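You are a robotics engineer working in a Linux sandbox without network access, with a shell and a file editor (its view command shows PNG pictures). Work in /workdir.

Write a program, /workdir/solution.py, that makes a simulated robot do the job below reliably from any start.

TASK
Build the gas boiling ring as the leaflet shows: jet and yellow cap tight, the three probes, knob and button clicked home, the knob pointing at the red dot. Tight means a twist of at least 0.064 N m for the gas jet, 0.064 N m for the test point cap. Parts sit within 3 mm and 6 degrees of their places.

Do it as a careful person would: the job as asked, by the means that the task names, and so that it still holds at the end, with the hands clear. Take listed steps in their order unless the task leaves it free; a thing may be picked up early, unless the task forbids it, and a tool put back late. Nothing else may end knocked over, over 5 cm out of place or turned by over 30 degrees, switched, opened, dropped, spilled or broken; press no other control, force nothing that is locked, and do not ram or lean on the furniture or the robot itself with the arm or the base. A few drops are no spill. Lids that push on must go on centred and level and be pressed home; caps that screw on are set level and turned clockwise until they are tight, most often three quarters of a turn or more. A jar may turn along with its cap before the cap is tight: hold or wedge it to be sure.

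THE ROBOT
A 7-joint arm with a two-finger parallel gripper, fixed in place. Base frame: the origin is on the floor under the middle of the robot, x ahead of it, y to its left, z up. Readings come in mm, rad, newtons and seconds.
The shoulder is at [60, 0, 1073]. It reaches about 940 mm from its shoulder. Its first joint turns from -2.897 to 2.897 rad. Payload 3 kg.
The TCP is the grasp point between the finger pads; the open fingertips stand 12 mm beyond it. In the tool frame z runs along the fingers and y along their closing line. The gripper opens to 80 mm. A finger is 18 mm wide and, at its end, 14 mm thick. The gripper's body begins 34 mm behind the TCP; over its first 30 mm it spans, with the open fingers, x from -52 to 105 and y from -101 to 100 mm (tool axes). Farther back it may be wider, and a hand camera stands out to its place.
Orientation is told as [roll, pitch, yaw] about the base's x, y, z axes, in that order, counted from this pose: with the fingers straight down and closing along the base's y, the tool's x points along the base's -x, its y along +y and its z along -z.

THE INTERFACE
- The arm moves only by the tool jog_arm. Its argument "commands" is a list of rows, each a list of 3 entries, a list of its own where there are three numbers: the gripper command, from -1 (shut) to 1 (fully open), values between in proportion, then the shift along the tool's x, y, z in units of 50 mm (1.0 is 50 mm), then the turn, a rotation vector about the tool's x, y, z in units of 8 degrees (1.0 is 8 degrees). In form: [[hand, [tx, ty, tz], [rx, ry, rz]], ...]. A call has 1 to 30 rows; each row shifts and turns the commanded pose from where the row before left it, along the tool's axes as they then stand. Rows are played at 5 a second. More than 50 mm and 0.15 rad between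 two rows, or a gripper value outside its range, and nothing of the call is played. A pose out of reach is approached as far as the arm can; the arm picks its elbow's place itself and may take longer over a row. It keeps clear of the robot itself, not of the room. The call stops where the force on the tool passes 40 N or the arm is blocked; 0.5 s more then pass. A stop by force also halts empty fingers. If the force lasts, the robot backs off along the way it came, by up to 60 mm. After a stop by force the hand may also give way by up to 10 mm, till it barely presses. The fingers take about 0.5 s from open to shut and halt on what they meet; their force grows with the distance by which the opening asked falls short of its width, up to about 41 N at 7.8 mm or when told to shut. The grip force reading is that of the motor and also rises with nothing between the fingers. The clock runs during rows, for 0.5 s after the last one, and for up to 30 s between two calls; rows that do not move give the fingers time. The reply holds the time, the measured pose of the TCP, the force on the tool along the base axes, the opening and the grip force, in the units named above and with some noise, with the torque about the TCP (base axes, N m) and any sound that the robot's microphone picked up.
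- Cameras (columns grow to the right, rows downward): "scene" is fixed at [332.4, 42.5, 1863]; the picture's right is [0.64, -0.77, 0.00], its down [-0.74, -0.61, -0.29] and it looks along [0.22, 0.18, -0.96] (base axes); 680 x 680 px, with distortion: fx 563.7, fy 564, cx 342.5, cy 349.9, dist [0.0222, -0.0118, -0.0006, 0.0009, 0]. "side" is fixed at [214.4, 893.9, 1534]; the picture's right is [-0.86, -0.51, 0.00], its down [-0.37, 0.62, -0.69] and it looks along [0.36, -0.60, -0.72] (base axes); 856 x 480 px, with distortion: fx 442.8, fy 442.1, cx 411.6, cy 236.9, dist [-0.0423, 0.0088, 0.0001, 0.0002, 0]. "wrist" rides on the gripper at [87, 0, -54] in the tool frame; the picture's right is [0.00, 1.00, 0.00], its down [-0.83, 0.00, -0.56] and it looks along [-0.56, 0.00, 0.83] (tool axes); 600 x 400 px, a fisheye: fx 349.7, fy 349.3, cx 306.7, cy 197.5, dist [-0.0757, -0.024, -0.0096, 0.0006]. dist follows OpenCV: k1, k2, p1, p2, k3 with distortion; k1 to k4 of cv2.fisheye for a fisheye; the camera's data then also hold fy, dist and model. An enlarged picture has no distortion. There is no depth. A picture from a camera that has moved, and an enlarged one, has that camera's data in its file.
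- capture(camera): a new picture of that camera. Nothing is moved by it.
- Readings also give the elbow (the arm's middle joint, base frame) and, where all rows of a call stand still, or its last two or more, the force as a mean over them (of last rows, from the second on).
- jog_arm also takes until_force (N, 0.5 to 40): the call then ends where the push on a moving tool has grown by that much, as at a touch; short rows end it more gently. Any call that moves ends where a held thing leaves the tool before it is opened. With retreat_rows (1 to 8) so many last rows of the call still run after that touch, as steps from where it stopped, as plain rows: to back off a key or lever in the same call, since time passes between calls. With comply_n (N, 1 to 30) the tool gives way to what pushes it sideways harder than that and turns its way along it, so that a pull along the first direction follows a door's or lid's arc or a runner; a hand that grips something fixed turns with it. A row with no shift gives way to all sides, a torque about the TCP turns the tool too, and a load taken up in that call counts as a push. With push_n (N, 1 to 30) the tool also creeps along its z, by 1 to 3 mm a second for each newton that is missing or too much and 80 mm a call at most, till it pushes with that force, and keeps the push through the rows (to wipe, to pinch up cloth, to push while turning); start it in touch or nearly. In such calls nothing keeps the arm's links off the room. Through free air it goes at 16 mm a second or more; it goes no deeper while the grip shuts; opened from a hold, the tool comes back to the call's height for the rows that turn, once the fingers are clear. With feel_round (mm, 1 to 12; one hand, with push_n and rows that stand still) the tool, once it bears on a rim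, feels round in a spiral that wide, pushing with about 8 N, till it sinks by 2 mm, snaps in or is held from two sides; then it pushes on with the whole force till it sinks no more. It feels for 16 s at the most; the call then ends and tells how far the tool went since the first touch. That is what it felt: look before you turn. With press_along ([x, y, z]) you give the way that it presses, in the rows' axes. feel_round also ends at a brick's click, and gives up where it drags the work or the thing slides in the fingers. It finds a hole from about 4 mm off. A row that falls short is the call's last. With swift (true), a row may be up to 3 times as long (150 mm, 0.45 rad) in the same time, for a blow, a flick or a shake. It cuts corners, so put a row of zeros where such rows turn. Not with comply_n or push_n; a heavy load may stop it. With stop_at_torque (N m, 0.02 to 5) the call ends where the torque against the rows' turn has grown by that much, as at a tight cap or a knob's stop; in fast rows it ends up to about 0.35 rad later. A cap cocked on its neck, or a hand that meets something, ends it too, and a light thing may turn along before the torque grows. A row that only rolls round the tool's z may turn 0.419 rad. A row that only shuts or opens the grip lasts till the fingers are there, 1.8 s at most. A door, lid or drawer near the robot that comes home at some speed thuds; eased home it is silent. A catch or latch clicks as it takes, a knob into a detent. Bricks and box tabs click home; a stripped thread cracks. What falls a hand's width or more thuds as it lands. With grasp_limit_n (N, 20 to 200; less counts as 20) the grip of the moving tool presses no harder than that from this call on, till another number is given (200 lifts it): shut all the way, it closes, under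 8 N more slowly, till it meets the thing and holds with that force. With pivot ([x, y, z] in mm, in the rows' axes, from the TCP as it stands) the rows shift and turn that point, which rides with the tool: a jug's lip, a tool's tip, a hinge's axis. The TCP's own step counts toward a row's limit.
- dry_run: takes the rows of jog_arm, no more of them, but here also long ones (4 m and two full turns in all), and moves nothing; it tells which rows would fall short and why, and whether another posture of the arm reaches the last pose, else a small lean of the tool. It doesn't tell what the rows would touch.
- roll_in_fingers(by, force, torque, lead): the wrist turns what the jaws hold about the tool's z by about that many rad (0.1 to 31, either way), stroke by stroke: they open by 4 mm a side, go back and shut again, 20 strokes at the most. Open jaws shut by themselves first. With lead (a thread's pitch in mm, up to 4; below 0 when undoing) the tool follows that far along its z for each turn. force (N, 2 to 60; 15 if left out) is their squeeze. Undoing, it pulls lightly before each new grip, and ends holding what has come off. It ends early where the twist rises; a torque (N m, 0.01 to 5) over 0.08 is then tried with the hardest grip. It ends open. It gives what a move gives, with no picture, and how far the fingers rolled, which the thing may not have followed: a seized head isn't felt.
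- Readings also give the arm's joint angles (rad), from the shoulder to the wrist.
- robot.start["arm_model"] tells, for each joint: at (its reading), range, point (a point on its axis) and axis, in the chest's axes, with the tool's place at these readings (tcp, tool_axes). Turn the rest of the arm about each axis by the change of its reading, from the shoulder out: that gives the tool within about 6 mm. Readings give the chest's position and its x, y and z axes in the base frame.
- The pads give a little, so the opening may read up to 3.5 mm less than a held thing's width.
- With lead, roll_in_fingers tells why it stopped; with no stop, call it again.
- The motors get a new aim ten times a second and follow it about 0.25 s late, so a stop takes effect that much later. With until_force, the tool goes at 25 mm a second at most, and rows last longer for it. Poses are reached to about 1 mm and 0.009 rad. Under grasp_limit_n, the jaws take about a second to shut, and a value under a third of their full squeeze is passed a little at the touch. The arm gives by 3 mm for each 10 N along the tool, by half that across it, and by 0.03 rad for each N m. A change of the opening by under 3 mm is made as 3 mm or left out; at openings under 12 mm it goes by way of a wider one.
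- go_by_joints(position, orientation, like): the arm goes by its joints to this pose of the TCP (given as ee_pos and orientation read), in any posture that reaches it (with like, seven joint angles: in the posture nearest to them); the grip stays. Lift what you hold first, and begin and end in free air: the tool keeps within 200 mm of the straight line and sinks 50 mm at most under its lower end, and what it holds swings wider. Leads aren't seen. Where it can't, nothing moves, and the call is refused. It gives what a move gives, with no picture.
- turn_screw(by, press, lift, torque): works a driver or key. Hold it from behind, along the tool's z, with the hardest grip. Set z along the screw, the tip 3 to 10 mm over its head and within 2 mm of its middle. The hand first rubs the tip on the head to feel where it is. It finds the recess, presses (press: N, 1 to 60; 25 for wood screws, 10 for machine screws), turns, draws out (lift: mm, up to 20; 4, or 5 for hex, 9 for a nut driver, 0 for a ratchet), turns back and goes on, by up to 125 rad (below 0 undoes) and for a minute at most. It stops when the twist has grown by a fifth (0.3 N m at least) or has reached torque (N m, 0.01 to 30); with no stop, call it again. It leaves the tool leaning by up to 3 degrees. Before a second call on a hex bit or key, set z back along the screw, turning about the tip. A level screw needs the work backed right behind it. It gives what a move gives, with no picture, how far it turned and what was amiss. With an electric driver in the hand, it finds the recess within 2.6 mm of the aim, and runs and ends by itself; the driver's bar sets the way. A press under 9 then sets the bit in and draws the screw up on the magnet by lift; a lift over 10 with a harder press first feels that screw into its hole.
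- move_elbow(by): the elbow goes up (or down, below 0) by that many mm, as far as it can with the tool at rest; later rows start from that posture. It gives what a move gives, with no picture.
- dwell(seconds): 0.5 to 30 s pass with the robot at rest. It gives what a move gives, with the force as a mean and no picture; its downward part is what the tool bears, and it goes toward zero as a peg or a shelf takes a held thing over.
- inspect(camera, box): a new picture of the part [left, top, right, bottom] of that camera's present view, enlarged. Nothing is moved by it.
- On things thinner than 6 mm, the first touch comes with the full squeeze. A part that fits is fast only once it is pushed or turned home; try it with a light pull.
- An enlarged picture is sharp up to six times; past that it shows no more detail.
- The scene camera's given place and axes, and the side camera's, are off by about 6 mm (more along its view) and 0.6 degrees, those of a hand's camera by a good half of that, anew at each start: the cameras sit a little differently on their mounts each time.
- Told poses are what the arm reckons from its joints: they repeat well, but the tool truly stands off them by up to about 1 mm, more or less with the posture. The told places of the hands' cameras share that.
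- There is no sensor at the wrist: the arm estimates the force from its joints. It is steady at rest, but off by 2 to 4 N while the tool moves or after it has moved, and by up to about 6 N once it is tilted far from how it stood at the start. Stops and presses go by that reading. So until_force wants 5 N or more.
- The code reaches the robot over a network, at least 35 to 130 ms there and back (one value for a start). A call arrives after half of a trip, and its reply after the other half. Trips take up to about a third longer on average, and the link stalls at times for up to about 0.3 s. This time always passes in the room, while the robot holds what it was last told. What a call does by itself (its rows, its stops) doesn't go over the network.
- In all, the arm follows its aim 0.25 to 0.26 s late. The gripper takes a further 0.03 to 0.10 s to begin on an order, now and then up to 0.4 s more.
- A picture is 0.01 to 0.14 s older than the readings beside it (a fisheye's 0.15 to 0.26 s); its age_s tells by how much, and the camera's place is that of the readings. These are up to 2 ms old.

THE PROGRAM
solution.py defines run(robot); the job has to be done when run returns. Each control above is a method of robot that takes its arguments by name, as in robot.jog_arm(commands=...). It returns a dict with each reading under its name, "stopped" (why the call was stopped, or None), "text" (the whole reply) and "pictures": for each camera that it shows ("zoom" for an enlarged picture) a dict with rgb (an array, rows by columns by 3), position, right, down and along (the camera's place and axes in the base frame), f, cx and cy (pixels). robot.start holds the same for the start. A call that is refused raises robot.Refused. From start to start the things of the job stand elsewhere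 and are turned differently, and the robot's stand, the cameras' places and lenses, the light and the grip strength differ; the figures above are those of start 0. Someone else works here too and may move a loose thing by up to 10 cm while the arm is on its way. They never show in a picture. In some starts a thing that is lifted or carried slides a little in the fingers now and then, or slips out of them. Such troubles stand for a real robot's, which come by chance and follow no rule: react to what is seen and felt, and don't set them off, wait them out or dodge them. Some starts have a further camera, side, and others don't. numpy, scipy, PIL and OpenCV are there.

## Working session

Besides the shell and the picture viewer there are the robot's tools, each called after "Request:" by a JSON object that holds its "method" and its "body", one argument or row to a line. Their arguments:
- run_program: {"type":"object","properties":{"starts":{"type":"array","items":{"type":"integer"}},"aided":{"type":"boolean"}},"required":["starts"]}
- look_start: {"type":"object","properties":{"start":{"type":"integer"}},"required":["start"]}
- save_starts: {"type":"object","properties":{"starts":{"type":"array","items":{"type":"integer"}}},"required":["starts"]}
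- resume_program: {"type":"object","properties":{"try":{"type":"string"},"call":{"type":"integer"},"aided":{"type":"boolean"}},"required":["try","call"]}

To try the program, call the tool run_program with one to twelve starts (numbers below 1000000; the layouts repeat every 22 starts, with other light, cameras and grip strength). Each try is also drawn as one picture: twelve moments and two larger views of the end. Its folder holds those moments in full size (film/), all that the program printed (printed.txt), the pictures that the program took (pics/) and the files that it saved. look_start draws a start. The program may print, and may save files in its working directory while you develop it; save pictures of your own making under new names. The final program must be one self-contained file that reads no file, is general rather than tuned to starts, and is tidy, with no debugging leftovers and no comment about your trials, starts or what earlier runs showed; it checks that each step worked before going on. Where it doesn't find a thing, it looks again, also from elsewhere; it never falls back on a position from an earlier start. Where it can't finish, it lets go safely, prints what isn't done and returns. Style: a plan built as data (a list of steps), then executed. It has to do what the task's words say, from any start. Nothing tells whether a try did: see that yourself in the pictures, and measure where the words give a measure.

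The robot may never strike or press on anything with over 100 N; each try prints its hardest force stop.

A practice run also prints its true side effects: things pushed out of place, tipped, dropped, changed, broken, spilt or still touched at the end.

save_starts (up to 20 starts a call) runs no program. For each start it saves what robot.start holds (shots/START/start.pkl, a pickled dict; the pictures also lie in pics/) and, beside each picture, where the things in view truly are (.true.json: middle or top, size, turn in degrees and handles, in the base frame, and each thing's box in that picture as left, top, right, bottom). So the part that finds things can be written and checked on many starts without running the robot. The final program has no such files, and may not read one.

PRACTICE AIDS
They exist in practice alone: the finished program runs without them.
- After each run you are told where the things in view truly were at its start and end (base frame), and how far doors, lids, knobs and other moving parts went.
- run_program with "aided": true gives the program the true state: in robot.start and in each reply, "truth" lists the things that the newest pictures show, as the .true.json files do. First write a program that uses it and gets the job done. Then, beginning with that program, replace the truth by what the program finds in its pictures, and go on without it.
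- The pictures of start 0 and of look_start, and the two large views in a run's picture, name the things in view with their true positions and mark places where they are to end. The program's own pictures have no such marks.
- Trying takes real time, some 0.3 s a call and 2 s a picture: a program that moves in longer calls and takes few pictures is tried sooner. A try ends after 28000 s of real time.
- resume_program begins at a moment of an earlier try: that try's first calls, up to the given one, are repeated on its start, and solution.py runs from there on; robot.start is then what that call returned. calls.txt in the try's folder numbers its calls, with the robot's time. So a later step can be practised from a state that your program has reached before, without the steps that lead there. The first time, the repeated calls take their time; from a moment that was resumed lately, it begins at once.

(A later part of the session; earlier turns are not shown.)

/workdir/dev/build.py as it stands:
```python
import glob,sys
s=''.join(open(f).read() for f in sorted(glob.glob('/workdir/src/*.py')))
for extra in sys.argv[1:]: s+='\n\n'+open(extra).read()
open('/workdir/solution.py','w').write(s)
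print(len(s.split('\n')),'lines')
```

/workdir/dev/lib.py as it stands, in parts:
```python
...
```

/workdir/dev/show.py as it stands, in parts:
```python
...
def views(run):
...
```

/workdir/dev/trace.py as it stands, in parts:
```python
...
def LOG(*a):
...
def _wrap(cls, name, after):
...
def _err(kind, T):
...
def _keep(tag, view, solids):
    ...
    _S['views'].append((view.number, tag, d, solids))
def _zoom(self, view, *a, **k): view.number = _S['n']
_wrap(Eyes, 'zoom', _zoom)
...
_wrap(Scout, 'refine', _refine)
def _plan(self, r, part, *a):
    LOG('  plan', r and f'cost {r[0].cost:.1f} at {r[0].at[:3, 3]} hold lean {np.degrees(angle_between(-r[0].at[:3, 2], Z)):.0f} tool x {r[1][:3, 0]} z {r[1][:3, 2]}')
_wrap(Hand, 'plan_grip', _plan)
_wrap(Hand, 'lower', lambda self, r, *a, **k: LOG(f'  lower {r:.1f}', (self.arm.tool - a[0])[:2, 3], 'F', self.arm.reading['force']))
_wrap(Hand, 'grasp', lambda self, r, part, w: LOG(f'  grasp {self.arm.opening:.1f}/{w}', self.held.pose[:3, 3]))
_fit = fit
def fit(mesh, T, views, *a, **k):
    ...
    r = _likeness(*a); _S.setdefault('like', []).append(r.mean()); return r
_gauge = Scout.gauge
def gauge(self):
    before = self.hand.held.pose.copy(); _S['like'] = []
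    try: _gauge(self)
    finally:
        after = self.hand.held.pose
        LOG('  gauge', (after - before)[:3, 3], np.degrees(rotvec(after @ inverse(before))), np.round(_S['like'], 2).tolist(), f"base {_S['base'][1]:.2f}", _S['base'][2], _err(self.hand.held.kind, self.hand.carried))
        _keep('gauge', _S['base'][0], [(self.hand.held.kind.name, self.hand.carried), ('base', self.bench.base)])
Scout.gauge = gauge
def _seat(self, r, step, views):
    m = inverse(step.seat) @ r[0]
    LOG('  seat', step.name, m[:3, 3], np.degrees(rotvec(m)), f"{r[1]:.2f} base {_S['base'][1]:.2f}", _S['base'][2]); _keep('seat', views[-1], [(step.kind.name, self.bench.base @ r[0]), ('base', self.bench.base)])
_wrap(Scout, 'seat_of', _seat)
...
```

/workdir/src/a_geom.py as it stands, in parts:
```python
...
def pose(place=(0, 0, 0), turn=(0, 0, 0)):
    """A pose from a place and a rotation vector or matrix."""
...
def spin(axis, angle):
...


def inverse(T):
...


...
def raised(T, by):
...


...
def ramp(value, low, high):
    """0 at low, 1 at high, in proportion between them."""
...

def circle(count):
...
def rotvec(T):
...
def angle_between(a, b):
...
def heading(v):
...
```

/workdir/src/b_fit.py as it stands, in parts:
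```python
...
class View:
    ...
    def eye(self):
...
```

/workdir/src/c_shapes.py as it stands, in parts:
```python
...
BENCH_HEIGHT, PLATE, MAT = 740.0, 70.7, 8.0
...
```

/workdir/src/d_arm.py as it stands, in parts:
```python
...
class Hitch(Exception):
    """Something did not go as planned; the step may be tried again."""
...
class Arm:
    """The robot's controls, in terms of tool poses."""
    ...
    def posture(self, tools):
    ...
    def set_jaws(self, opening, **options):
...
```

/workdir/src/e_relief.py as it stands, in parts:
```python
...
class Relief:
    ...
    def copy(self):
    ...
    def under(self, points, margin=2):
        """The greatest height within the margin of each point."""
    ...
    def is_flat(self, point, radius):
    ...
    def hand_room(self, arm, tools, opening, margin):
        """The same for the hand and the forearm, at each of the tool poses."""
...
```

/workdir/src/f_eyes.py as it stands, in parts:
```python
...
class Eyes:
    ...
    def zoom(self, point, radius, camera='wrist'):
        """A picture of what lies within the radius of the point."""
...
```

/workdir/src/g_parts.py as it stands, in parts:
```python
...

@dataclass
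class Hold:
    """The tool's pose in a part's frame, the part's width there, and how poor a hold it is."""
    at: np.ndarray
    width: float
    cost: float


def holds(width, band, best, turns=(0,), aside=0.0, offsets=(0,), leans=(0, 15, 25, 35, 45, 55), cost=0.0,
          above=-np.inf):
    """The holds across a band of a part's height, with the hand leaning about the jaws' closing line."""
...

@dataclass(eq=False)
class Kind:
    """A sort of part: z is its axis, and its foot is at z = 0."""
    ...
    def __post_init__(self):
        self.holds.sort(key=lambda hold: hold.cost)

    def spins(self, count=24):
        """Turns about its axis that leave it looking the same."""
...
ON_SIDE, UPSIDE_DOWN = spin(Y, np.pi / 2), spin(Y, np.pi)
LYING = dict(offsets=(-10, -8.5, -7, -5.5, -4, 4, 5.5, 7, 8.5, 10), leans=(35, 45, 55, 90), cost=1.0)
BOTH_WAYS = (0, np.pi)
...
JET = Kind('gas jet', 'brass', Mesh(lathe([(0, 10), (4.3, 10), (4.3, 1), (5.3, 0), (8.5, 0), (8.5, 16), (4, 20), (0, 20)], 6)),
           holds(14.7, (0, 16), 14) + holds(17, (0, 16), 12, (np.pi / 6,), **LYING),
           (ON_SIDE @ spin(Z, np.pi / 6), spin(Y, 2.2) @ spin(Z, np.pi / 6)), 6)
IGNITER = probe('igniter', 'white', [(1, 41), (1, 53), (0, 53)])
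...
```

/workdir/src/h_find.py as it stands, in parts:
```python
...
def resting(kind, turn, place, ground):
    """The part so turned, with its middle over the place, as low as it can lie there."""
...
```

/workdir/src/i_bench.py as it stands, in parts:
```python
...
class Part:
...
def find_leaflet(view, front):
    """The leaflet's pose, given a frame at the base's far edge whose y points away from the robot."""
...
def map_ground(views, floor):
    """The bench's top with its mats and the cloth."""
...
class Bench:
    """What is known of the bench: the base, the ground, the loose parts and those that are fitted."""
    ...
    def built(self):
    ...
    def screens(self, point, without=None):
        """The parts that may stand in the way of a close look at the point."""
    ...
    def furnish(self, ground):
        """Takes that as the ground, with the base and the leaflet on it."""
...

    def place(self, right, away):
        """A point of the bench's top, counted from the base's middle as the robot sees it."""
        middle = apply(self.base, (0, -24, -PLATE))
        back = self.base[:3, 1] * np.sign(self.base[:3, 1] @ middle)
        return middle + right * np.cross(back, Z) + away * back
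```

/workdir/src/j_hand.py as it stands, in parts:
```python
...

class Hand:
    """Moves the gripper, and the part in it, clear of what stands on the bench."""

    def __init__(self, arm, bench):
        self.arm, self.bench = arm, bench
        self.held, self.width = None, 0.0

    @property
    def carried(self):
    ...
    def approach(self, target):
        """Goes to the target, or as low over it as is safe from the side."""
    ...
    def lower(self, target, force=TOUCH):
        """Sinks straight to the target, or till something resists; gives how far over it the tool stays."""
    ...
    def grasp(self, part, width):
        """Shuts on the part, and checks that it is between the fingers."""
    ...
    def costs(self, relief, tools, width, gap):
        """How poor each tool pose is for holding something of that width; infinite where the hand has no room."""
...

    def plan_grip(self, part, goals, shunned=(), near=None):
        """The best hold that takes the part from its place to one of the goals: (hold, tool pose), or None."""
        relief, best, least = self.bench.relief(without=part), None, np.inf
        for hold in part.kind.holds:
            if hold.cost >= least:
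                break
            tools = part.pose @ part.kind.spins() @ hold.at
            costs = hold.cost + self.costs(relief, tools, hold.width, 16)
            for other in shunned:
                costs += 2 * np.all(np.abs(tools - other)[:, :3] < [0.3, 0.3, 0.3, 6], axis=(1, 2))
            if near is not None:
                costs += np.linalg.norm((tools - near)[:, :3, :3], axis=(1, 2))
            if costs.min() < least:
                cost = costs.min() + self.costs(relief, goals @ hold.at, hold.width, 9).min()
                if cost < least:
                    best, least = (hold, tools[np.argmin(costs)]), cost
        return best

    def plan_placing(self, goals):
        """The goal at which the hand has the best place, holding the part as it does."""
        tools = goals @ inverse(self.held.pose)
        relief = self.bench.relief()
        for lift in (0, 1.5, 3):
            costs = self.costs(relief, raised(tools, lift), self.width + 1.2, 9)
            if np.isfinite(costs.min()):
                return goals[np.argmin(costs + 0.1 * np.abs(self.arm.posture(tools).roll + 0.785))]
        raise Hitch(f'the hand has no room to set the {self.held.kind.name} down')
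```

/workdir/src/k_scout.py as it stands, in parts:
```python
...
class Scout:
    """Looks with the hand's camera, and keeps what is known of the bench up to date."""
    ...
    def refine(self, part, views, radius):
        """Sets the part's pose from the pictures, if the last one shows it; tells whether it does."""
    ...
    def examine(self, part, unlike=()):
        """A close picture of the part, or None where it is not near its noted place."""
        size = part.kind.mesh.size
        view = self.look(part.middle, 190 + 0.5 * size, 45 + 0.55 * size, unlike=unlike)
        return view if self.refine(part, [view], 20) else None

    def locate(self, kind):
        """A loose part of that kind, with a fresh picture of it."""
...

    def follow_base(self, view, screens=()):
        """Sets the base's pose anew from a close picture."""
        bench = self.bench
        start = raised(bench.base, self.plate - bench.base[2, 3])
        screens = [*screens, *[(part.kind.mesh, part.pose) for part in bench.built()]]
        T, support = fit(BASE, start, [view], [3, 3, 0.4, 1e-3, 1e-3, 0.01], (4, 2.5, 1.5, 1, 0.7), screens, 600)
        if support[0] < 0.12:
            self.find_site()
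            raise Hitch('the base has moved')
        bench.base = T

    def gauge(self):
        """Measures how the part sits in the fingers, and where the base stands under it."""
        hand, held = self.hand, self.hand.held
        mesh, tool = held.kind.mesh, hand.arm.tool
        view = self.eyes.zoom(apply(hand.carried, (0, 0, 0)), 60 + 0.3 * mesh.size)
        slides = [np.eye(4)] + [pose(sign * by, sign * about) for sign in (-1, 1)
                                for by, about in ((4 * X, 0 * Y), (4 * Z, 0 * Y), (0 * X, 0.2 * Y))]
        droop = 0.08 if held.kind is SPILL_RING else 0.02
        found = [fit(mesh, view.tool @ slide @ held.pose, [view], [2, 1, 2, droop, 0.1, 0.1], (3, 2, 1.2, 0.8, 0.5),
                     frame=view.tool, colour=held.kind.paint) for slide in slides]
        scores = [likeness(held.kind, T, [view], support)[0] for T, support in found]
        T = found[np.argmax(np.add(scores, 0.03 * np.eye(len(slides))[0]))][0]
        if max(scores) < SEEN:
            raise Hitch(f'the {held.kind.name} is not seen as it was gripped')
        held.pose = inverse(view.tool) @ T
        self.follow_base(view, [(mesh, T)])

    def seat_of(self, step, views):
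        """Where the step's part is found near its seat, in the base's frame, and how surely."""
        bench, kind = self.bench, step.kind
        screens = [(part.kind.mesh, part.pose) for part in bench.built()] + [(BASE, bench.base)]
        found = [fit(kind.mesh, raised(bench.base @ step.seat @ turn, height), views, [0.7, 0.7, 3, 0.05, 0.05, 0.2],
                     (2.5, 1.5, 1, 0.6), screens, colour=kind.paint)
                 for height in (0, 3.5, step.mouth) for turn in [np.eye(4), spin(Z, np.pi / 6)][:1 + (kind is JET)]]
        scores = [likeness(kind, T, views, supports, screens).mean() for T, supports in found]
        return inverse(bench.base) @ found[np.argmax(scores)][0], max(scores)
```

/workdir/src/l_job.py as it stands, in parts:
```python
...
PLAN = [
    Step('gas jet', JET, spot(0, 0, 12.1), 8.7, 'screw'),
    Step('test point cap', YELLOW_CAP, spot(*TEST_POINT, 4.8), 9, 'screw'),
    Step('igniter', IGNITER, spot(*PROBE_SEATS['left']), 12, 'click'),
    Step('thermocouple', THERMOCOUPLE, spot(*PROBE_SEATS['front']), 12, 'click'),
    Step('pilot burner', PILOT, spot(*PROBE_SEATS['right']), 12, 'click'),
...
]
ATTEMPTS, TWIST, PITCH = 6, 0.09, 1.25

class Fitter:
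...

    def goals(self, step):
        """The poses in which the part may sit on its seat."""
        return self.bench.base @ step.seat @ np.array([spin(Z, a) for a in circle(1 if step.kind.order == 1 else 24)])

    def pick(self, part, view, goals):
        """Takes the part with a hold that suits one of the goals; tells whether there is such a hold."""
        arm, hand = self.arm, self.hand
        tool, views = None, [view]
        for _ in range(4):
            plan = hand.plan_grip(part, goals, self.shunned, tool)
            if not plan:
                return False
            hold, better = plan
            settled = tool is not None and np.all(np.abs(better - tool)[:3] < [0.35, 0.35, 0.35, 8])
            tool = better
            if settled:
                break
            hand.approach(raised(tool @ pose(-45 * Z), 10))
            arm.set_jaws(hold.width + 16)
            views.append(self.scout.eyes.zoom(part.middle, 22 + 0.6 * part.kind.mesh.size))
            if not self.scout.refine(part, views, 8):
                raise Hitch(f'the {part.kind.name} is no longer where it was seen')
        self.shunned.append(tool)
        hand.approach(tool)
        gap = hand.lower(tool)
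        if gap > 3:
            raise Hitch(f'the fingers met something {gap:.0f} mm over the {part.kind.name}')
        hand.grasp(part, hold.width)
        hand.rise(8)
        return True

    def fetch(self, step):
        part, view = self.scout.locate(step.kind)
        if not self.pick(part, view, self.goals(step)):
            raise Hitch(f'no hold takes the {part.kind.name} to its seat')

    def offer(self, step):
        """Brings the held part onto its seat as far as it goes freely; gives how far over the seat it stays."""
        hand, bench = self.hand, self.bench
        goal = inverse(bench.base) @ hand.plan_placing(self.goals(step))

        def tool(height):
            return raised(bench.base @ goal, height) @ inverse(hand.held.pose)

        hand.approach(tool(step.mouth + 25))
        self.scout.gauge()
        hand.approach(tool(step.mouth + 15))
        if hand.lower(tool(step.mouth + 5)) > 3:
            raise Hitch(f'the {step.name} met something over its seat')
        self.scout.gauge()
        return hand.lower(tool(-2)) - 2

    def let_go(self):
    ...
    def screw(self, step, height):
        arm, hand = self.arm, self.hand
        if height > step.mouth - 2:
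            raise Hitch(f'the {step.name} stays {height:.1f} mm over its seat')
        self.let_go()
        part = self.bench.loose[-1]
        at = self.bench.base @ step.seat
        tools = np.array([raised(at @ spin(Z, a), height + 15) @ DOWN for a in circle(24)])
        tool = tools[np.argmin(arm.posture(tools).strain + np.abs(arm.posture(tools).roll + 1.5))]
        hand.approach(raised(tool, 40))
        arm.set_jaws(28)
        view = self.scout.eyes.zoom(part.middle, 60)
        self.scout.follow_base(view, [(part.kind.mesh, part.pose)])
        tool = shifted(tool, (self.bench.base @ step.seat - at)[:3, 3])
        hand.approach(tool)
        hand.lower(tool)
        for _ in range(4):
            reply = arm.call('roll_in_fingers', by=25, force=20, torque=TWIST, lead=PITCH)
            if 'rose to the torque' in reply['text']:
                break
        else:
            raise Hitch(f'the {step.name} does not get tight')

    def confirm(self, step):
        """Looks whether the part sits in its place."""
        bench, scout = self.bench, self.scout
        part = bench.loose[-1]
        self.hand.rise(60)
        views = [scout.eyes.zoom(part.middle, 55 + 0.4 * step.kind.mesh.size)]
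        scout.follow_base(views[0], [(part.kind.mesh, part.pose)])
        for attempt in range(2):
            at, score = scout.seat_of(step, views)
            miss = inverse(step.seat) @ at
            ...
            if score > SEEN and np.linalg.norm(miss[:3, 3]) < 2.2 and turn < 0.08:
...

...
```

View /workdir/v/a.png

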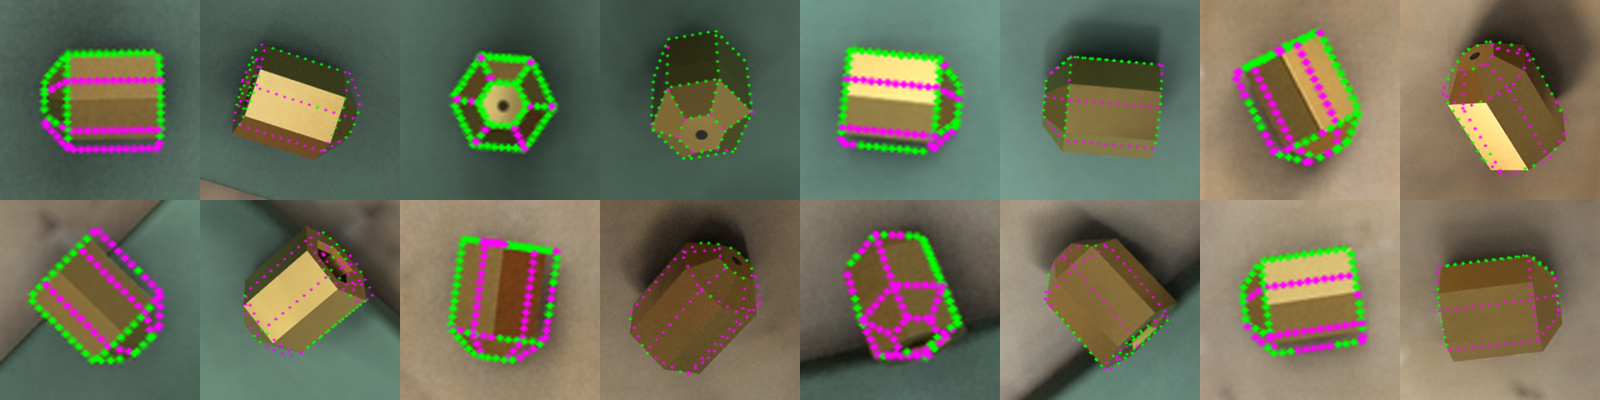

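```bash
cd /workdir && python - <<'E'
def sub(path,a,b):
    s=open(path).read(); assert s.count(a)==1,(path,a,s.count(a)); open(path,'w').write(s.replace(a,b))
sub('src/g_parts.py','''holds(14.7, (0, 16), 14) + holds(17, (0, 16), 12, (np.pi / 6,), **LYING),
           (ON_SIDE @ spin(Z, np.pi / 6), spin(Y, 2.2) @ spin(Z, np.pi / 6)), 6)''','''holds(16, (0, 16), 14) + holds(16, (0, 16), 12, **LYING), (ON_SIDE,), 6)''')
sub('src/k_scout.py','''        droop =''','''        starts = [view.tool @ slide @ held.pose @ turn for slide in slides for turn in held.kind.twists]
        droop =''')
sub('src/k_scout.py','''fit(mesh, view.tool @ slide @ held.pose, [view]''','''fit(mesh, T, [view]''')
sub('src/k_scout.py','''colour=held.kind.paint) for slide in slides]''','''colour=held.kind.paint) for T in starts]''')
sub('src/k_scout.py','np.eye(len(slides))[0]','np.eye(len(starts))[0]')
sub('src/k_scout.py','''for turn in [np.eye(4), spin(Z, np.pi / 6)][:1 + (kind is JET)]]''','''for turn in kind.twists]''')
sub('src/g_parts.py','''        self.holds.sort(key=lambda hold: hold.cost)
''','''        self.holds.sort(key=lambda hold: hold.cost)
        self.twists = [spin(Z, angle / self.order) for angle in circle(3)] if self.order > 1 else [np.eye(4)]
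''')
E
python dev/t6.py; python dev/build.py dev/trace.py
```

```text
30 [ 525.7  -286.89  747.95] [-1.   -0.01  0.01] [0.59]
38 [ 525.95 -286.68  748.45] [-1.   -0.    0.01] [0.69]
42 [ 525.96 -286.46  748.64] [-1.   -0.01  0.  ] [0.53]
_start0  jet:0.62/1/2  jet:0.61/0/0 iter:0.48/1/1 body:0.61/1/-1 body:0.56/1/-0 ring:0.54/2/0  cap:0.77/1/1 ezel:0.68/1/0 knob:0.62/1/0 3
_start4  jet:0.47/2/3  jet:0.52/2/0 iter:0.52/2/1 body:0.64/1/-1 body:0.46/1/-0 ring:0.51/2/10  cap:0.79/2/0 ezel:0.65/1/0 knob:0.56/1/1 2
start10  jet:0.58/1/3  jet:0.62/1/1 iter:0.58/1/1 body:0.68/2/1 body:0.36/2/1 ring:0.47/1/0  cap:0.46/2/2 ezel:0.66/2/0 knob:0.43/0/-1 3
start14  jet:0.65/1/-2  jet:0.55/2/-1 iter:0.54/1/0 body:0.71/1/0 body:0.50/1/1 ring:0.53/2/-1  cap:0.73/1/2 ezel:0.63/1/-0 knob:0.66/1/0 2
start18  jet:0.59/1/2  jet:0.63/2/-0 iter:0.60/2/1 body:0.70/1/0 body:0.63/1/0 ring:0.58/2/0  cap:0.66/2/-1 ezel:0.58/1/-1 knob:0.62/1/0 2
_start2  jet:0.57/1/-2  jet:0.46/1/-0 iter:0.42/1/0 body:0.62/2/-0 body:0.58/2/0 ring:0.47/3/3  cap:0.69/2/-0 ezel:0.64/2/0 knob:0.50/2/1 3
_start8  jet:0.33/2/-30  jet:0.13/2/-27 iter:0.49/3/0 body:0.66/7/1 body:0.07/7/1 ring:0.34/6/1  cap:0.34/5/11 ezel:0.64/4/178 knob:0.33/3/1 2
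_start9  jet:0.62/1/2  jet:0.54/2/0 iter:0.55/1/0 body:0.69/2/0 body:0.34/2/1 ring:0.45/2/0  cap:0.65/2/-14 ezel:0.55/1/0 knob:0.38/1/-1 3
1647 lines
```

Request:
{"method": "run_program", "body": {
  "starts": [3],
  "aided": true
}}

```text
start 3: the program ran to its end; ended at 137 s after 53 calls; force stops 0; side effects: none; picture: runs/016_start3/film.png
truly, at the start (base frame, mm): gas boiling ring middle [548.0, 182.0, 788.0], turned -93.0 degrees; spill ring middle [613.0, 466.0, 757.0], turned 118.0 degrees; burner body middle [467.0, 709.0, 762.0], turned -117.0 degrees; flame ring middle [394.0, 525.0, 757.0], turned -33.0 degrees; burner cap middle [378.0, 359.0, 752.0], turned 111.0 degrees; pan rest middle [622.0, -6.0, 787.0], turned 1.0 degrees; pan rest middle [623.0, -66.0, 787.0], turned 1.0 degrees; pan rest middle [624.0, -126.0, 787.0], turned 1.0 degrees; pan rest middle [625.0, -186.0, 787.0], turned 1.0 degrees; knob bezel middle [443.0, -13.0, 752.0], turned -89.0 degrees; gas jet middle [525.0, -287.0, 747.0], turned 63.0 degrees; igniter middle [524.0, -67.0, 774.0], turned -89.0 degrees; thermocouple middle [525.0, -122.0, 776.0], turned -89.0 degrees; pilot burner middle [523.0, -12.0, 773.0], turned -89.0 degrees; gas knob middle [379.0, -56.0, 762.0], turned -171.0 degrees; spark button middle [482.0, -117.0, 756.0], turned 136.0 degrees
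truly, at the end (base frame, mm): gas boiling ring middle [548.0, 182.0, 788.0], turned -93.0 degrees; spill ring middle [613.0, 466.0, 757.0], turned 118.0 degrees; burner body middle [467.0, 709.0, 762.0], turned -117.0 degrees; flame ring middle [394.0, 525.0, 757.0], turned -33.0 degrees; burner cap middle [378.0, 359.0, 752.0], turned 111.0 degrees; pan rest middle [622.0, -6.0, 787.0], turned 1.0 degrees; pan rest middle [623.0, -66.0, 787.0], turned 1.0 degrees; pan rest middle [624.0, -126.0, 787.0], turned 1.0 degrees; pan rest middle [625.0, -186.0, 787.0], turned 1.0 degrees; knob bezel middle [443.0, -13.0, 752.0], turned -89.0 degrees; gas jet middle [525.0, -287.0, 747.0], turned 63.0 degrees; igniter middle [524.0, -67.0, 774.0], turned -89.0 degrees; thermocouple middle [525.0, -122.0, 776.0], turned -89.0 degrees; pilot burner middle [523.0, -12.0, 773.0], turned -89.0 degrees; gas knob middle [379.0, -56.0, 762.0], turned -171.0 degrees; spark button middle [482.0, -117.0, 756.0], turned 136.0 degrees
gas jet: no hold takes the gas jet to its seat
gas jet: no hold takes the gas jet to its seat
gas jet: no hold takes the gas jet to its seat
gas jet: no hold takes the gas jet to its seat
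gas jet: no hold takes the gas jet to its seat
gas jet: no hold takes the gas jet to its seat
not done: gas jet
```

```bash
cd /workdir && sed -n 22,32p runs/016_start3/trace.txt; cat > dev/t7.py <<'E'
from show import *
KK={k.name:k for k in list(globals().values()) if isinstance(k,Kind)}
class R: start=pickle.load(open('shots/3/start.pkl','rb'))
V=views('runs/016_start3')
arm=Arm(R); bench=Bench(); hand=Hand(arm,bench)
bench.base=[s for n,t,v,s in V if t=='cal'][0][0][1]
front = pose(bench.place(0, 143), heading(bench.place(1, 0) - bench.place(0, 0)) * Z)
bench.leaflet=[find_leaflet([v for n,t,v,s in V if t=='base'][-1],front)[0]]
tiles=[v for n,t,v,s in V if t=='tile']
bench.furnish(map_ground(tiles,bench.base[2,3]-PLATE))
bench.loose=[Part(KK[n],T,1) for n,T in [s for n,t,v,s in V if t=='tile'][0]]
jet=[p for p in bench.loose if p.kind is JET][0]; jet.pose=V[-1][3][0][1]
print(jet.pose)
relief=bench.relief(without=jet); goals=bench.base@PLAN[0].seat@np.array([spin(Z,a) for a in circle(24)])
rows=[]
for h in JET.holds:
    tools=jet.pose@JET.spins()@h.at
    c=hand.costs(relief,tools,h.width,16).min()
    if np.isfinite(c): rows.append((round(h.cost,1),h.at[:3,3],round(np.degrees(np.arctan2(h.at[0,2],-h.at[2,2]))),round(c,1),hand.costs(relief,goals@h.at,h.width,9).min()))
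print(len(JET.holds),len(rows)); 
for r in rows[:8]+rows[-3:]: print(r)
for h in JET.holds:
    l=round(np.degrees(np.arctan2(h.at[0,2],-h.at[2,2])))
    if abs(h.at[0,3])==10 and h.at[2,3] in(12,) :
        tools=jet.pose@JET.spins()@h.at; k=np.argmin(tools[:,2,2]); T=tools[k]
        print(l,h.at[:3,3],T[:3,3],T[:3,2],T[2,1].round(2),arm.posture(T).strain,relief.hand_room(arm,T,32,2),'|',relief.hand_room(arm,goals@h.at,25,2).max().round(1),arm.posture(goals@h.at).strain.min().round(2))
E
python dev/t7.py
```

```text
[25]   refine pan rest True 0.46 at [ 625.2 -184.2  787.1] tilt 2 err [0.2 1.8 0.1] truetilt 2
[27]   refine igniter True 0.39 at [523.9 -66.  774.5] tilt 0 err [-0.1  1.   0.5] truetilt 0
[29]   refine thermocouple True 0.39 at [ 525.  -121.   775.5] tilt 1 err [-0.   1.  -0.5] truetilt 0
[31]   refine gas jet True 0.65 at [ 525.5 -286.6  748.2] tilt 90 err [0.5 0.4 1.2] truetilt 90
[31]   plan None
[31] HITCH no hold takes the gas jet to its seat
[33]   RECOVERED None
[35]   refine gas jet True 0.62 at [ 525.6 -286.9  748.3] tilt 91 err [0.6 0.1 1.3] truetilt 90
[35]   plan None
[35] HITCH no hold takes the gas jet to its seat
[37]   RECOVERED None
[[  -0.02    0.45    0.89  516.67]
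 [  -0.01    0.89   -0.45 -282.34]
 [  -1.     -0.01   -0.01  748.64]
 [   0.      0.      0.      1.  ]]
911 184
(np.float64(5.7), array([-7.,  0., 12.]), 45, np.float64(0.2), np.float64(inf))
(np.float64(5.8), array([-7. ,  0. , 10.5]), 45, np.float64(0.2), np.float64(inf))
(np.float64(5.9), array([-7. ,  0. , 13.5]), 45, np.float64(0.2), np.float64(inf))
(np.float64(5.9), array([-7.,  0.,  9.]), 45, np.float64(0.2), np.float64(inf))
(np.float64(5.9), array([-5.5,  0. ,  6. ]), 45, np.float64(0.5), np.float64(inf))
(np.float64(6.0), array([-8.5,  0. , 12. ]), 45, np.float64(0.0), np.float64(inf))
(np.float64(6.0), array([-7. ,  0. ,  7.5]), 45, np.float64(0.2), np.float64(inf))
(np.float64(6.1), array([-7.,  0., 15.]), 45, np.float64(0.3), np.float64(inf))
(np.float64(15.5), array([ 8.5,  0. , 21. ]), -90, np.float64(1.3), np.float64(inf))
(np.float64(15.7), array([-10.,   0.,  21.]), 90, np.float64(1.0), np.float64(inf))
(np.float64(15.7), array([10.,  0., 21.]), -90, np.float64(1.3), np.float64(inf))
35 [-10.   0.  12.] [ 527.56 -287.7   758.46] [-0.74  0.37 -0.56] -0.01 [0.14] [-15.72] | -0.8 0.0
-35 [10.  0. 12.] [ 527.56 -287.7   758.46] [-0.74  0.37 -0.56] 0.01 [0.25] [-99.32] | -0.8 0.0
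45 [-10.   0.  12.] [ 527.56 -287.7   758.46] [-0.64  0.31 -0.7 ] -0.01 [0.] [5.13] | -15.4 0.0
-45 [10.  0. 12.] [ 527.56 -287.7   758.46] [-0.64  0.31 -0.7 ] 0.01 [0.1] [-78.59] | -1.1 0.0
55 [-10.   0.  12.] [ 527.56 -287.7   758.46] [-0.53  0.25 -0.81] -0.01 [0.] [5.19] | -32.7 0.0
-55 [10.  0. 12.] [ 527.56 -287.7   758.46] [-0.53  0.25 -0.81] 0.01 [0.1] [-59.89] | -0.8 0.0
90 [-10.   0.  12.] [ 527.56 -287.7   758.46] [-0.02 -0.01 -1.  ] -0.01 [0.01] [6.43] | -93.6 0.0
-90 [10.  0. 12.] [ 527.56 -287.7   758.46] [-0.02 -0.01 -1.  ] 0.01 [0.13] [6.43] | -38.3 0.0
```

```bash
cd /workdir && python - <<'E'
def sub(path,a,b):
    s=open(path).read(); assert s.count(a)==1,(path,a,s.count(a)); open(path,'w').write(s.replace(a,b))
sub('src/g_parts.py','leans=(35, 45, 55, 90), cost=1.0)','leans=(*range(30, 66, 5), 90), cost=1.0)')
p='src/j_hand.py'
s=open(p).read(); i=s.index('    def plan_grip'); j=s.index('    def plan_placing')
s=s[:i]+'''    def exits(self, relief, goals):
        """A function that tells how poor a hold is for setting a part down at the best of the goals."""
        return functools.cache(lambda hold: self.costs(relief, goals @ hold.at, hold.width, 9).min())

    def best_grip(self, relief, part, exits, shunned=(), near=None):
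        """The best hold that takes the part from its place to a goal; its cost is infinite where there is none."""
        best = Grip(np.inf)
        for hold in part.kind.holds:
            if hold.cost >= best.cost:
                break
            tools = part.pose @ part.kind.spins() @ hold.at
            costs = hold.cost + self.costs(relief, tools, hold.width, 16)
            for other in shunned:
                costs += 2 * np.all(np.abs(tools - other)[:, :3] < [0.3, 0.3, 0.3, 6], axis=(1, 2))
            if near is not None:
                costs += np.linalg.norm((tools - near)[:, :3, :3], axis=(1, 2))
            if costs.min() < best.cost and costs.min() + exits(hold) < best.cost:
                best = Grip(costs.min() + exits(hold), hold.width, tools[np.argmin(costs)])
        return best

    def plan_grip(self, part, goals, shunned=(), near=None):
        relief = self.bench.relief(without=part)
        return self.best_grip(relief, part, self.exits(relief, goals), shunned, near)

    def plan_halt(self, part, goals):
        """Poses in which the part can be set down, to be taken again for one of the goals."""
        relief, kind = self.bench.relief(without=part), part.kind
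        onward = self.exits(relief, goals)
        places = self.bench.free_places(relief, kind.mesh.size / 2 + 10, self.arm.shoulder)
        ways = [[np.eye(4)], [spin(Z, yaw) @ fall for fall in kind.falls if fall[2, 2] > -0.9 for yaw in circle(8)]]
        for turns in ways:
            halts = [resting(kind, turn, place, relief) for place in places for turn in turns]
            costs = [self.best_grip(relief, Part(kind, T), onward).cost for T in halts]
            for cost, T in sorted(zip(costs, halts), key=lambda pair: pair[0])[:8]:
                poses = T @ kind.spins(24)
                if np.isfinite(cost) and np.isfinite(self.best_grip(relief, part, self.exits(relief, poses)).cost):
                    return poses
        raise Hitch(f'no hold takes the {kind.name} to its seat')

'''+s[j:]
s=s.replace('''class Hand:''','''@dataclass
class Grip:
    cost: float
    width: float = None
    tool: np.ndarray = None


class Hand:''')
open(p,'w').write(s)
sub('src/g_parts.py','''@dataclass
class Hold:''','''@dataclass(eq=False)
class Hold:''')
sub('src/i_bench.py','''    def place(self, right, away):''','''    def free_places(self, relief, radius, shoulder):
        """A few flat and roomy places on the mats and on the base, well within reach."""
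        places = [self.place(right, away) for right in range(-480, 481, 15) for away in range(-180, 181, 15)]
        places = np.array([place for place in places if relief.is_flat(place, radius)])
        places[:, 2] = relief.under(places)
        rise = places[:, 2] - relief.floor
        places = places[(np.abs(rise - MAT) < 1) | (np.abs(rise - PLATE) < 2)]
        crowding = sum(ramp(relief.under(places, margin) - places[:, 2], 0, 40) for margin in (30, 60, 100))
        picked = []
        for place in places[np.argsort(crowding + np.abs(np.linalg.norm((places - shoulder)[:, :2], axis=1) - 540) / 100)]:
            if len(picked) < 6 and all(np.linalg.norm(place - other) > 90 for other in picked):
                picked.append(place)
        return picked

    def place(self, right, away):''')
p='src/l_job.py'
s=open(p).read(); i=s.index('    def goals'); j=s.index('    def offer')
s=s[:i]+'''    def goals(self, step):
        """The poses in which the part may be left on its seat."""
        turns = np.array([spin(Z, angle) for angle in circle(1 if step.kind.order == 1 else 24)])
        return raised(self.bench.base @ step.seat @ turns, THREAD * (step.fix == 'screw'))

    def pick(self, part, view, goals):
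        """Takes the part with a hold that suits one of the goals; tells whether there is such a hold."""
        arm, hand = self.arm, self.hand
        tool, views = None, [view]
        for _ in range(4):
            grip = hand.plan_grip(part, goals, self.shunned, tool)
            if np.isinf(grip.cost):
                return False
            if tool is not None and np.all(np.abs(grip.tool - tool)[:3] < [0.35, 0.35, 0.35, 8]):
                break
            tool = grip.tool
            hand.approach(raised(tool @ pose(-45 * Z), 10))
            arm.set_jaws(grip.width + 16)
            views.append(self.scout.eyes.zoom(part.middle, 22 + 0.6 * part.kind.mesh.size))
            if not self.scout.refine(part, views, 8):
                raise Hitch(f'the {part.kind.name} is no longer where it was seen')
        self.shunned.append(grip.tool)
        hand.approach(grip.tool)
        gap = hand.lower(grip.tool)
        if gap > 3:
            raise Hitch(f'the fingers met something {gap:.0f} mm over the {part.kind.name}')
        hand.grasp(part, grip.width)
        hand.rise(8)
        return True

    def set_down(self, goals):
        """Leaves the held part at one of the poses."""
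        hand = self.hand
        goal = hand.plan_placing(goals)
        hand.approach(raised(goal, 25) @ inverse(hand.held.pose))
        self.scout.gauge()
        tool = raised(goal, -2) @ inverse(hand.held.pose)
        hand.approach(tool)
        hand.lower(tool)
        self.let_go()

    def fetch(self, step):
        """Takes the step's part, by way of another place where no one hold will do."""
        for _ in range(3):
            part, view = self.scout.locate(step.kind)
            if self.pick(part, view, self.goals(step)):
                return
            halts = self.hand.plan_halt(part, self.goals(step))
            if self.pick(part, view, halts):
                self.set_down(halts)
        raise Hitch(f'no hold takes the {step.kind.name} to its seat')

'''+s[j:]
s=s.replace('''        goal = inverse(bench.base) @ hand.plan_placing(self.goals(step))
''','''        goal = inverse(bench.base) @ hand.plan_placing(self.goals(step))
        goal[:3, 3] = step.seat[:3, 3]
''')
s=s.replace('ATTEMPTS, TWIST, PITCH = 6, 0.09, 1.25','ATTEMPTS, TWIST, PITCH, THREAD = 6, 0.09, 1.25, 3.7')
s=s.replace('''        self.scout.gauge()
        hand.approach(tool(step.mouth + 15))''','''        self.scout.follow_base(self.scout.gauge())
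        hand.approach(tool(step.mouth + 15))''').replace('''        self.scout.gauge()
        return hand.lower''','''        self.scout.follow_base(self.scout.gauge())
        return hand.lower''')
s=s.replace("self.scout.follow_base(view, [(part.kind.mesh, part.pose)])","self.scout.follow_base(view)").replace("scout.follow_base(views[0], [(part.kind.mesh, part.pose)])","scout.follow_base(views[0])")
open(p,'w').write(s)
p='src/k_scout.py'
sub(p,'def follow_base(self, view, screens=()):','def follow_base(self, view):')
sub(p,"        screens = [*screens, *[(part.kind.mesh, part.pose) for part in bench.built()]]\n","        screens = bench.screens(bench.base[:3, 3]) + ([(self.hand.held.kind.mesh, self.hand.carried)] if self.hand.held else [])\n")
sub(p,"        self.follow_base(view, [(mesh, T)])\n","        return view\n")
sub(p,'Measures how the part sits in the fingers, and where the base stands under it.','Measures how the part sits in the fingers; gives the picture.')
sub(p,"mesh, tool = held.kind.mesh, hand.arm.tool","mesh = held.kind.mesh")
p='dev/trace.py'
s=open(p).read()
i=s.index('def _plan('); j=s.index("_wrap(Hand, 'plan_grip'")
s=s[:i]+'''def _plan(self, r, part, *a):
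    if r.tool is None: return LOG('  plan none')
    at = inverse(part.pose) @ r.tool
    LOG('  plan', f'cost {r.cost:.1f} at {at[:3, 3]} hold lean {np.degrees(angle_between(-at[:3, 2], Z)):.0f} tool x {r.tool[:3, 0]} z {r.tool[:3, 2]}')
_wrap(Hand, 'plan_halt', lambda self, r, *a: LOG('  HALT', r[0][:3, 3], r[0][:3, 2]))
'''+s[j:]
i=s.index('_gauge = Scout.gauge'); j=s.index('def _seat(')
s=s[:i]+'''_gauge = Scout.gauge
def gauge(self):
    before = self.hand.held.pose.copy(); _S['like'] = []
    try: return _gauge(self)
    finally:
        after = self.hand.held.pose
        LOG('  gauge', (after - before)[:3, 3], np.degrees(rotvec(after @ inverse(before))), f"{_S['like'][0]:.2f} {max(_S['like']):.2f}", _err(self.hand.held.kind, self.hand.carried))
        _keep('gauge', _S['view'], [(self.hand.held.kind.name, self.hand.carried), ('base', self.bench.base)])
Scout.gauge = gauge
_wrap(Scout, 'follow_base', lambda self, r, view: LOG(f"     base {_S['base'][1]:.2f}", _S['base'][2]))
'''+s[j:]
s=s.replace("def _zoom(self, view, *a, **k): view.number = _S['n']","def _zoom(self, view, *a, **k): view.number = _S['n']; _S['view'] = view")
s=s.replace(""" f"{r[1]:.2f} base {_S['base'][1]:.2f}", _S['base'][2]);""",""" f"{r[1]:.2f}");""")
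open(p,'w').write(s)
s=open('dev/t7.py').read(); s=s[:s.index('print(jet.pose)')]+'''
goals=raised(bench.base@PLAN[0].seat@np.array([spin(Z,a) for a in circle(24)]),3.7)
t=time.time(); g=hand.plan_grip(jet,goals); print(g.cost,g.tool is not None and inverse(jet.pose)@g.tool,time.time()-t)
t=time.time(); print(bench.free_places(bench.relief(),20,arm.shoulder)); print(hand.plan_halt(jet,goals)[0],time.time()-t)
'''
open('dev/t7.py','w').write(s)
E
python dev/t7.py; python dev/build.py dev/trace.py
```

```text
inf False 9.209923267364502
[array([429.01, 412.71, 747.88]), array([579.92,  90.72, 810.57]), array([ 506.72, -206.33,  747.88]), array([542.92, 272.54, 810.59]), array([658.83, 177.32, 810.56]), array([492.26, 484.98, 747.88])]
[[  1.     0.     0.   658.83]
 [  0.     1.     0.   177.32]
 [  0.     0.     1.   810.56]
 [  0.     0.     0.     1.  ]] 15.240134477615356
1710 lines
```

Request:
{"method": "run_program", "body": {
  "starts": [3],
  "aided": true
}}

```text
start 3: the program ran to its end; ended at 333 s after 119 calls; force stops 0; side effects: ring test cap is still touched; picture: runs/017_start3/film.png
truly, at the start (base frame, mm): gas boiling ring middle [548.0, 182.0, 788.0], turned -93.0 degrees; spill ring middle [613.0, 466.0, 757.0], turned 118.0 degrees; burner body middle [467.0, 709.0, 762.0], turned -117.0 degrees; flame ring middle [394.0, 525.0, 757.0], turned -33.0 degrees; burner cap middle [378.0, 359.0, 752.0], turned 111.0 degrees; pan rest middle [622.0, -6.0, 787.0], turned 1.0 degrees; pan rest middle [623.0, -66.0, 787.0], turned 1.0 degrees; pan rest middle [624.0, -126.0, 787.0], turned 1.0 degrees; pan rest middle [625.0, -186.0, 787.0], turned 1.0 degrees; knob bezel middle [443.0, -13.0, 752.0], turned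 -89.0 degrees; gas jet middle [525.0, -287.0, 747.0], turned 63.0 degrees; igniter middle [524.0, -67.0, 774.0], turned -89.0 degrees; thermocouple middle [525.0, -122.0, 776.0], turned -89.0 degrees; pilot burner middle [523.0, -12.0, 773.0], turned -89.0 degrees; gas knob middle [379.0, -56.0, 762.0], turned -171.0 degrees; spark button middle [482.0, -117.0, 756.0], turned 136.0 degrees
truly, at the end (base frame, mm): gas boiling ring middle [548.0, 182.0, 788.0], turned -93.0 degrees; spill ring middle [613.0, 466.0, 757.0], turned 118.0 degrees; burner body middle [467.0, 709.0, 762.0], turned -117.0 degrees; flame ring middle [394.0, 525.0, 757.0], turned -33.0 degrees; burner cap middle [378.0, 359.0, 752.0], turned 111.0 degrees; pan rest middle [621.0, -3.0, 787.0], turned 1.0 degrees; pan rest middle [622.0, -63.0, 787.0], turned 1.0 degrees; pan rest middle [623.0, -123.0, 787.0], turned 1.0 degrees; pan rest middle [624.0, -182.0, 787.0], turned 1.0 degrees; knob bezel middle [443.0, -11.0, 752.0], turned -89.0 degrees; gas jet middle [563.0, 181.0, 832.0], turned -132.0 degrees; igniter middle [524.0, -64.0, 774.0], turned -89.0 degrees; thermocouple middle [525.0, -119.0, 776.0], turned -89.0 degrees; pilot burner middle [523.0, -9.0, 773.0], turned -89.0 degrees; gas knob middle [379.0, -53.0, 762.0], turned -171.0 degrees; spark button middle [482.0, -115.0, 756.0], turned 136.0 degrees
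test point cap: the test point cap is not seen as it was gripped
test point cap: the test point cap is not seen as it was gripped
test point cap: the test point cap is not seen as it was gripped
test point cap: the test point cap is not seen as it was gripped
test point cap: the test point cap is not seen as it was gripped
test point cap: the test point cap is not seen as it was gripped
not done: test point cap
```

```bash
cd /workdir && sed -n 25,85p runs/017_start3/trace.txt | cut -c1-260; python dev/show.py 017 gauge,seat 4 400
```

```text
[33]   refine gas jet True 0.58 at [ 525.9 -286.6  748. ] tilt 89 err [0.9 0.4 1. ] truetilt 90
[33]   plan none
[33]   HALT [543.2 272.6 810.5] [0. 0. 1.]
[33]   plan cost 8.3 at [-7. -0. 18.] hold lean 45 tool x [-0.6  0.3  0.7] z [-0.6  0.3 -0.7]
[36]   refine gas jet True 0.58 at [ 525.8 -286.2  747.5] tilt 90 err [0.8 0.8 0.5] truetilt 90
[36]   plan cost 8.6 at [-7.  0. 18.] hold lean 45 tool x [-0.6  0.3  0.7] z [-0.6  0.3 -0.7]
[42]   lower 0.8 [ 0.1 -0.5] F [0.4, -0.3, 2.3]
[43]   grasp 15.9/16 [ 7.7  0.4 18.7]
[48]   gauge [-3.1  0.3  1.4] [-0. -3. -1.] 0.39 0.45 at [542.  270.4 846.3] tilt 3 err [-1.  -1.6  1.3] truetilt 2
[52]     jog_arm {'until_force': 7.0} [548.6, 282.8, 829.0] F [1.2, 1.4, 2.8] w 15.3 ["stopped in row 5: the force on the tool changed by as much as was asked; the commanded pose now lies on the row's line, as far along as the tool got"]
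[52]   lower 2.5 [1.1 1.1] F [1.2, 1.4, 2.8]
[56]   refine gas jet True 0.51 at [541.7 271.6 820.6] tilt 0 err [-0.3  0.6  0.6] truetilt 0
[56]   plan cost 0.6 at [ 0. -0. 14.] hold lean 0 tool x [ 0.8 -0.6  0. ] z [ 0.  0. -1.]
[59]   refine gas jet True 0.57 at [541.4 271.7 820.8] tilt 0 err [-0.6  0.7  0.8] truetilt 0
[59]   plan cost 0.6 at [-0.  0. 14.] hold lean 0 tool x [ 0.8 -0.6  0. ] z [ 0. -0. -1.]
[64]   lower 0.3 [ 0.6 -0.6] F [-0.3, -0.3, -1.3]
[65]   grasp 16.2/16 [-0.9 -0.  14.3]
[68]   gauge [ 0.  -0.   0.6] [0.2 0.4 0.9] 0.32 0.32 at [563.4 181.7 865.5] tilt 0 err [ 0.4  1.7 -0.5] truetilt 0
[68]      base 0.48 [-0.3  0.2  0. ]
[72]   lower -0.5 [-0.1  0.4] F [-0.3, -1.4, -1.1]
[73]   gauge [-0.  -0.  -0.1] [ 0.2 -0.4 -0.4] 0.41 0.41 at [562.7 182.1 846. ] tilt 0 err [ 0.7  1.1 -0. ] truetilt 0
[73]      base 0.45 [-0.2  0.1  0.3]
[76]     jog_arm {'until_force': 7.0} [563.3, 180.9, 841.1] F [-0.3, 0.2, -0.2] w 16.1 ["stopped in row 5: the force on the tool changed by as much as was asked; the commanded pose now lies on the row's line, as far along as the tool got"]
[76]   lower 5.3 [ 1.  -0.2] F [-0.3, 0.2, -0.2]
[76]   offer 3.3
[81]      base 0.47 [-0.  -0.1  0.2]
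[86]   lower -0.6 [-0.2 -0.3] F [-1.7, -1.3, -0.3]
[87]     roll_in_fingers {} [563.8, 181.8, 837.5] F [-0.4, 0.0, 0.0] w 24.4 ['stopped: the twist at the wrist rose to the torque asked for']
[89]      base 0.51 [0.3 0.  0.1]
[89]   seat gas jet [ 0.   0.1 -0. ] [ 0.4 -0.3 50.4] 0.49
[89] STEP gas jet True clock 291 real 591
[91]   refine test point cap True 0.52 at [ 391.7 -162.8  756.3] tilt 1
[91]   plan cost 1.1 at [-0. -0. 15.] hold lean 15 tool x [-0.8  0.6  0.2] z [-0.2  0.1 -1. ]
[94]   refine test point cap True 0.59 at [ 391.7 -162.8  756.2] tilt 0
[94]   plan cost 1.2 at [ 0.  0. 15.] hold lean 15 tool x [-0.8  0.6  0.3] z [-0.2  0.1 -1. ]
[99]   lower -0.4 [-0.1 -0.1] F [-0.1, -1.3, 0.1]
[100]   grasp 17.1/18 [-3.7  0.1 14. ]
[103] HITCH the test point cap is not seen as it was gripped
[103]   gauge [0. 0. 0.] [0. 0. 0.] 0.01 0.01 at [430.  268.1 856.7] tilt 0
[104]   RECOVERED Part(kind=Kind(name='test point cap', paint='yellow', mesh=<<run_path>.Mesh object at 0x7fba445de8b0>, holds=[Hold(at=array([[-1.,  0.,  0.,  0.],
       [ 0.,  1.,  0.,  0.],
       [ 0.,  0., -1., 15.],
       [ 0.,  0.,  0.,  1.]]), width=18, cost=np.float64(0.6059113300492611)), Hold(at=array([[-1. ,  0. ,  0. ,  0. ],
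       [ 0. ,  1. ,  0. ,  0. ],
       [ 0. ,  0. , -1. , 13.5],
       [ 0. ,  0. ,  0. ,  1. ]]), width=18, cost=np.float64(0.6524675324675324)), Hold(at=array([[-1.,  0.,  0.,  0.],
       [ 0.,  1.,  0.,  0.],
       [ 0.,  0., -1., 12.],
       [ 0.,  0.,  0.,  1.]]), width=18, cost=np.float64(0.7024060150375939)), Hold(at=array([[-1. ,  0. ,  0. ,  0. ],
       [ 0. ,  1. ,  0. ,  0. ],
       [ 0. ,  0. , -1. , 10.5],
       [ 0. ,  0. ,  0. ,  1. ]]), width=18, cost=np.float64(0.7885714285714285)), Hold(at=array([[-1. ,  0. ,  0. ,  0. ],
       [ 0. ,  1. ,  0. ,  0. ],
       [ 0. ,  0. , -1. , 16.5],
       [ 0. ,  0. ,  0. ,  1. ]]), width=18, cost=np.float64(0.8228571428571428)), Hold(at=array([[-1.,  0.,  0.,  0.],
       [ 0.,  1.,  0.,  0.],
       [ 0.,  0., -1.,  9.],
       [ 0.,  0.,  0.,  1.]]), width=18, cost=np.float64(0.9085714285714286)), Hold(at=array([[-1. ,  0. ,  0. ,  0. ],
       [ 0. ,  1. ,  0. ,  0. ],
       [ 0. ,  0. , -1. ,  7.5],
       [ 0. ,  0. ,  0. ,  1. ]]), width=18, cost=np.float64(1.062406015037594)), Hold(at=array([[-1.,  0.,  0.,  0.],
```

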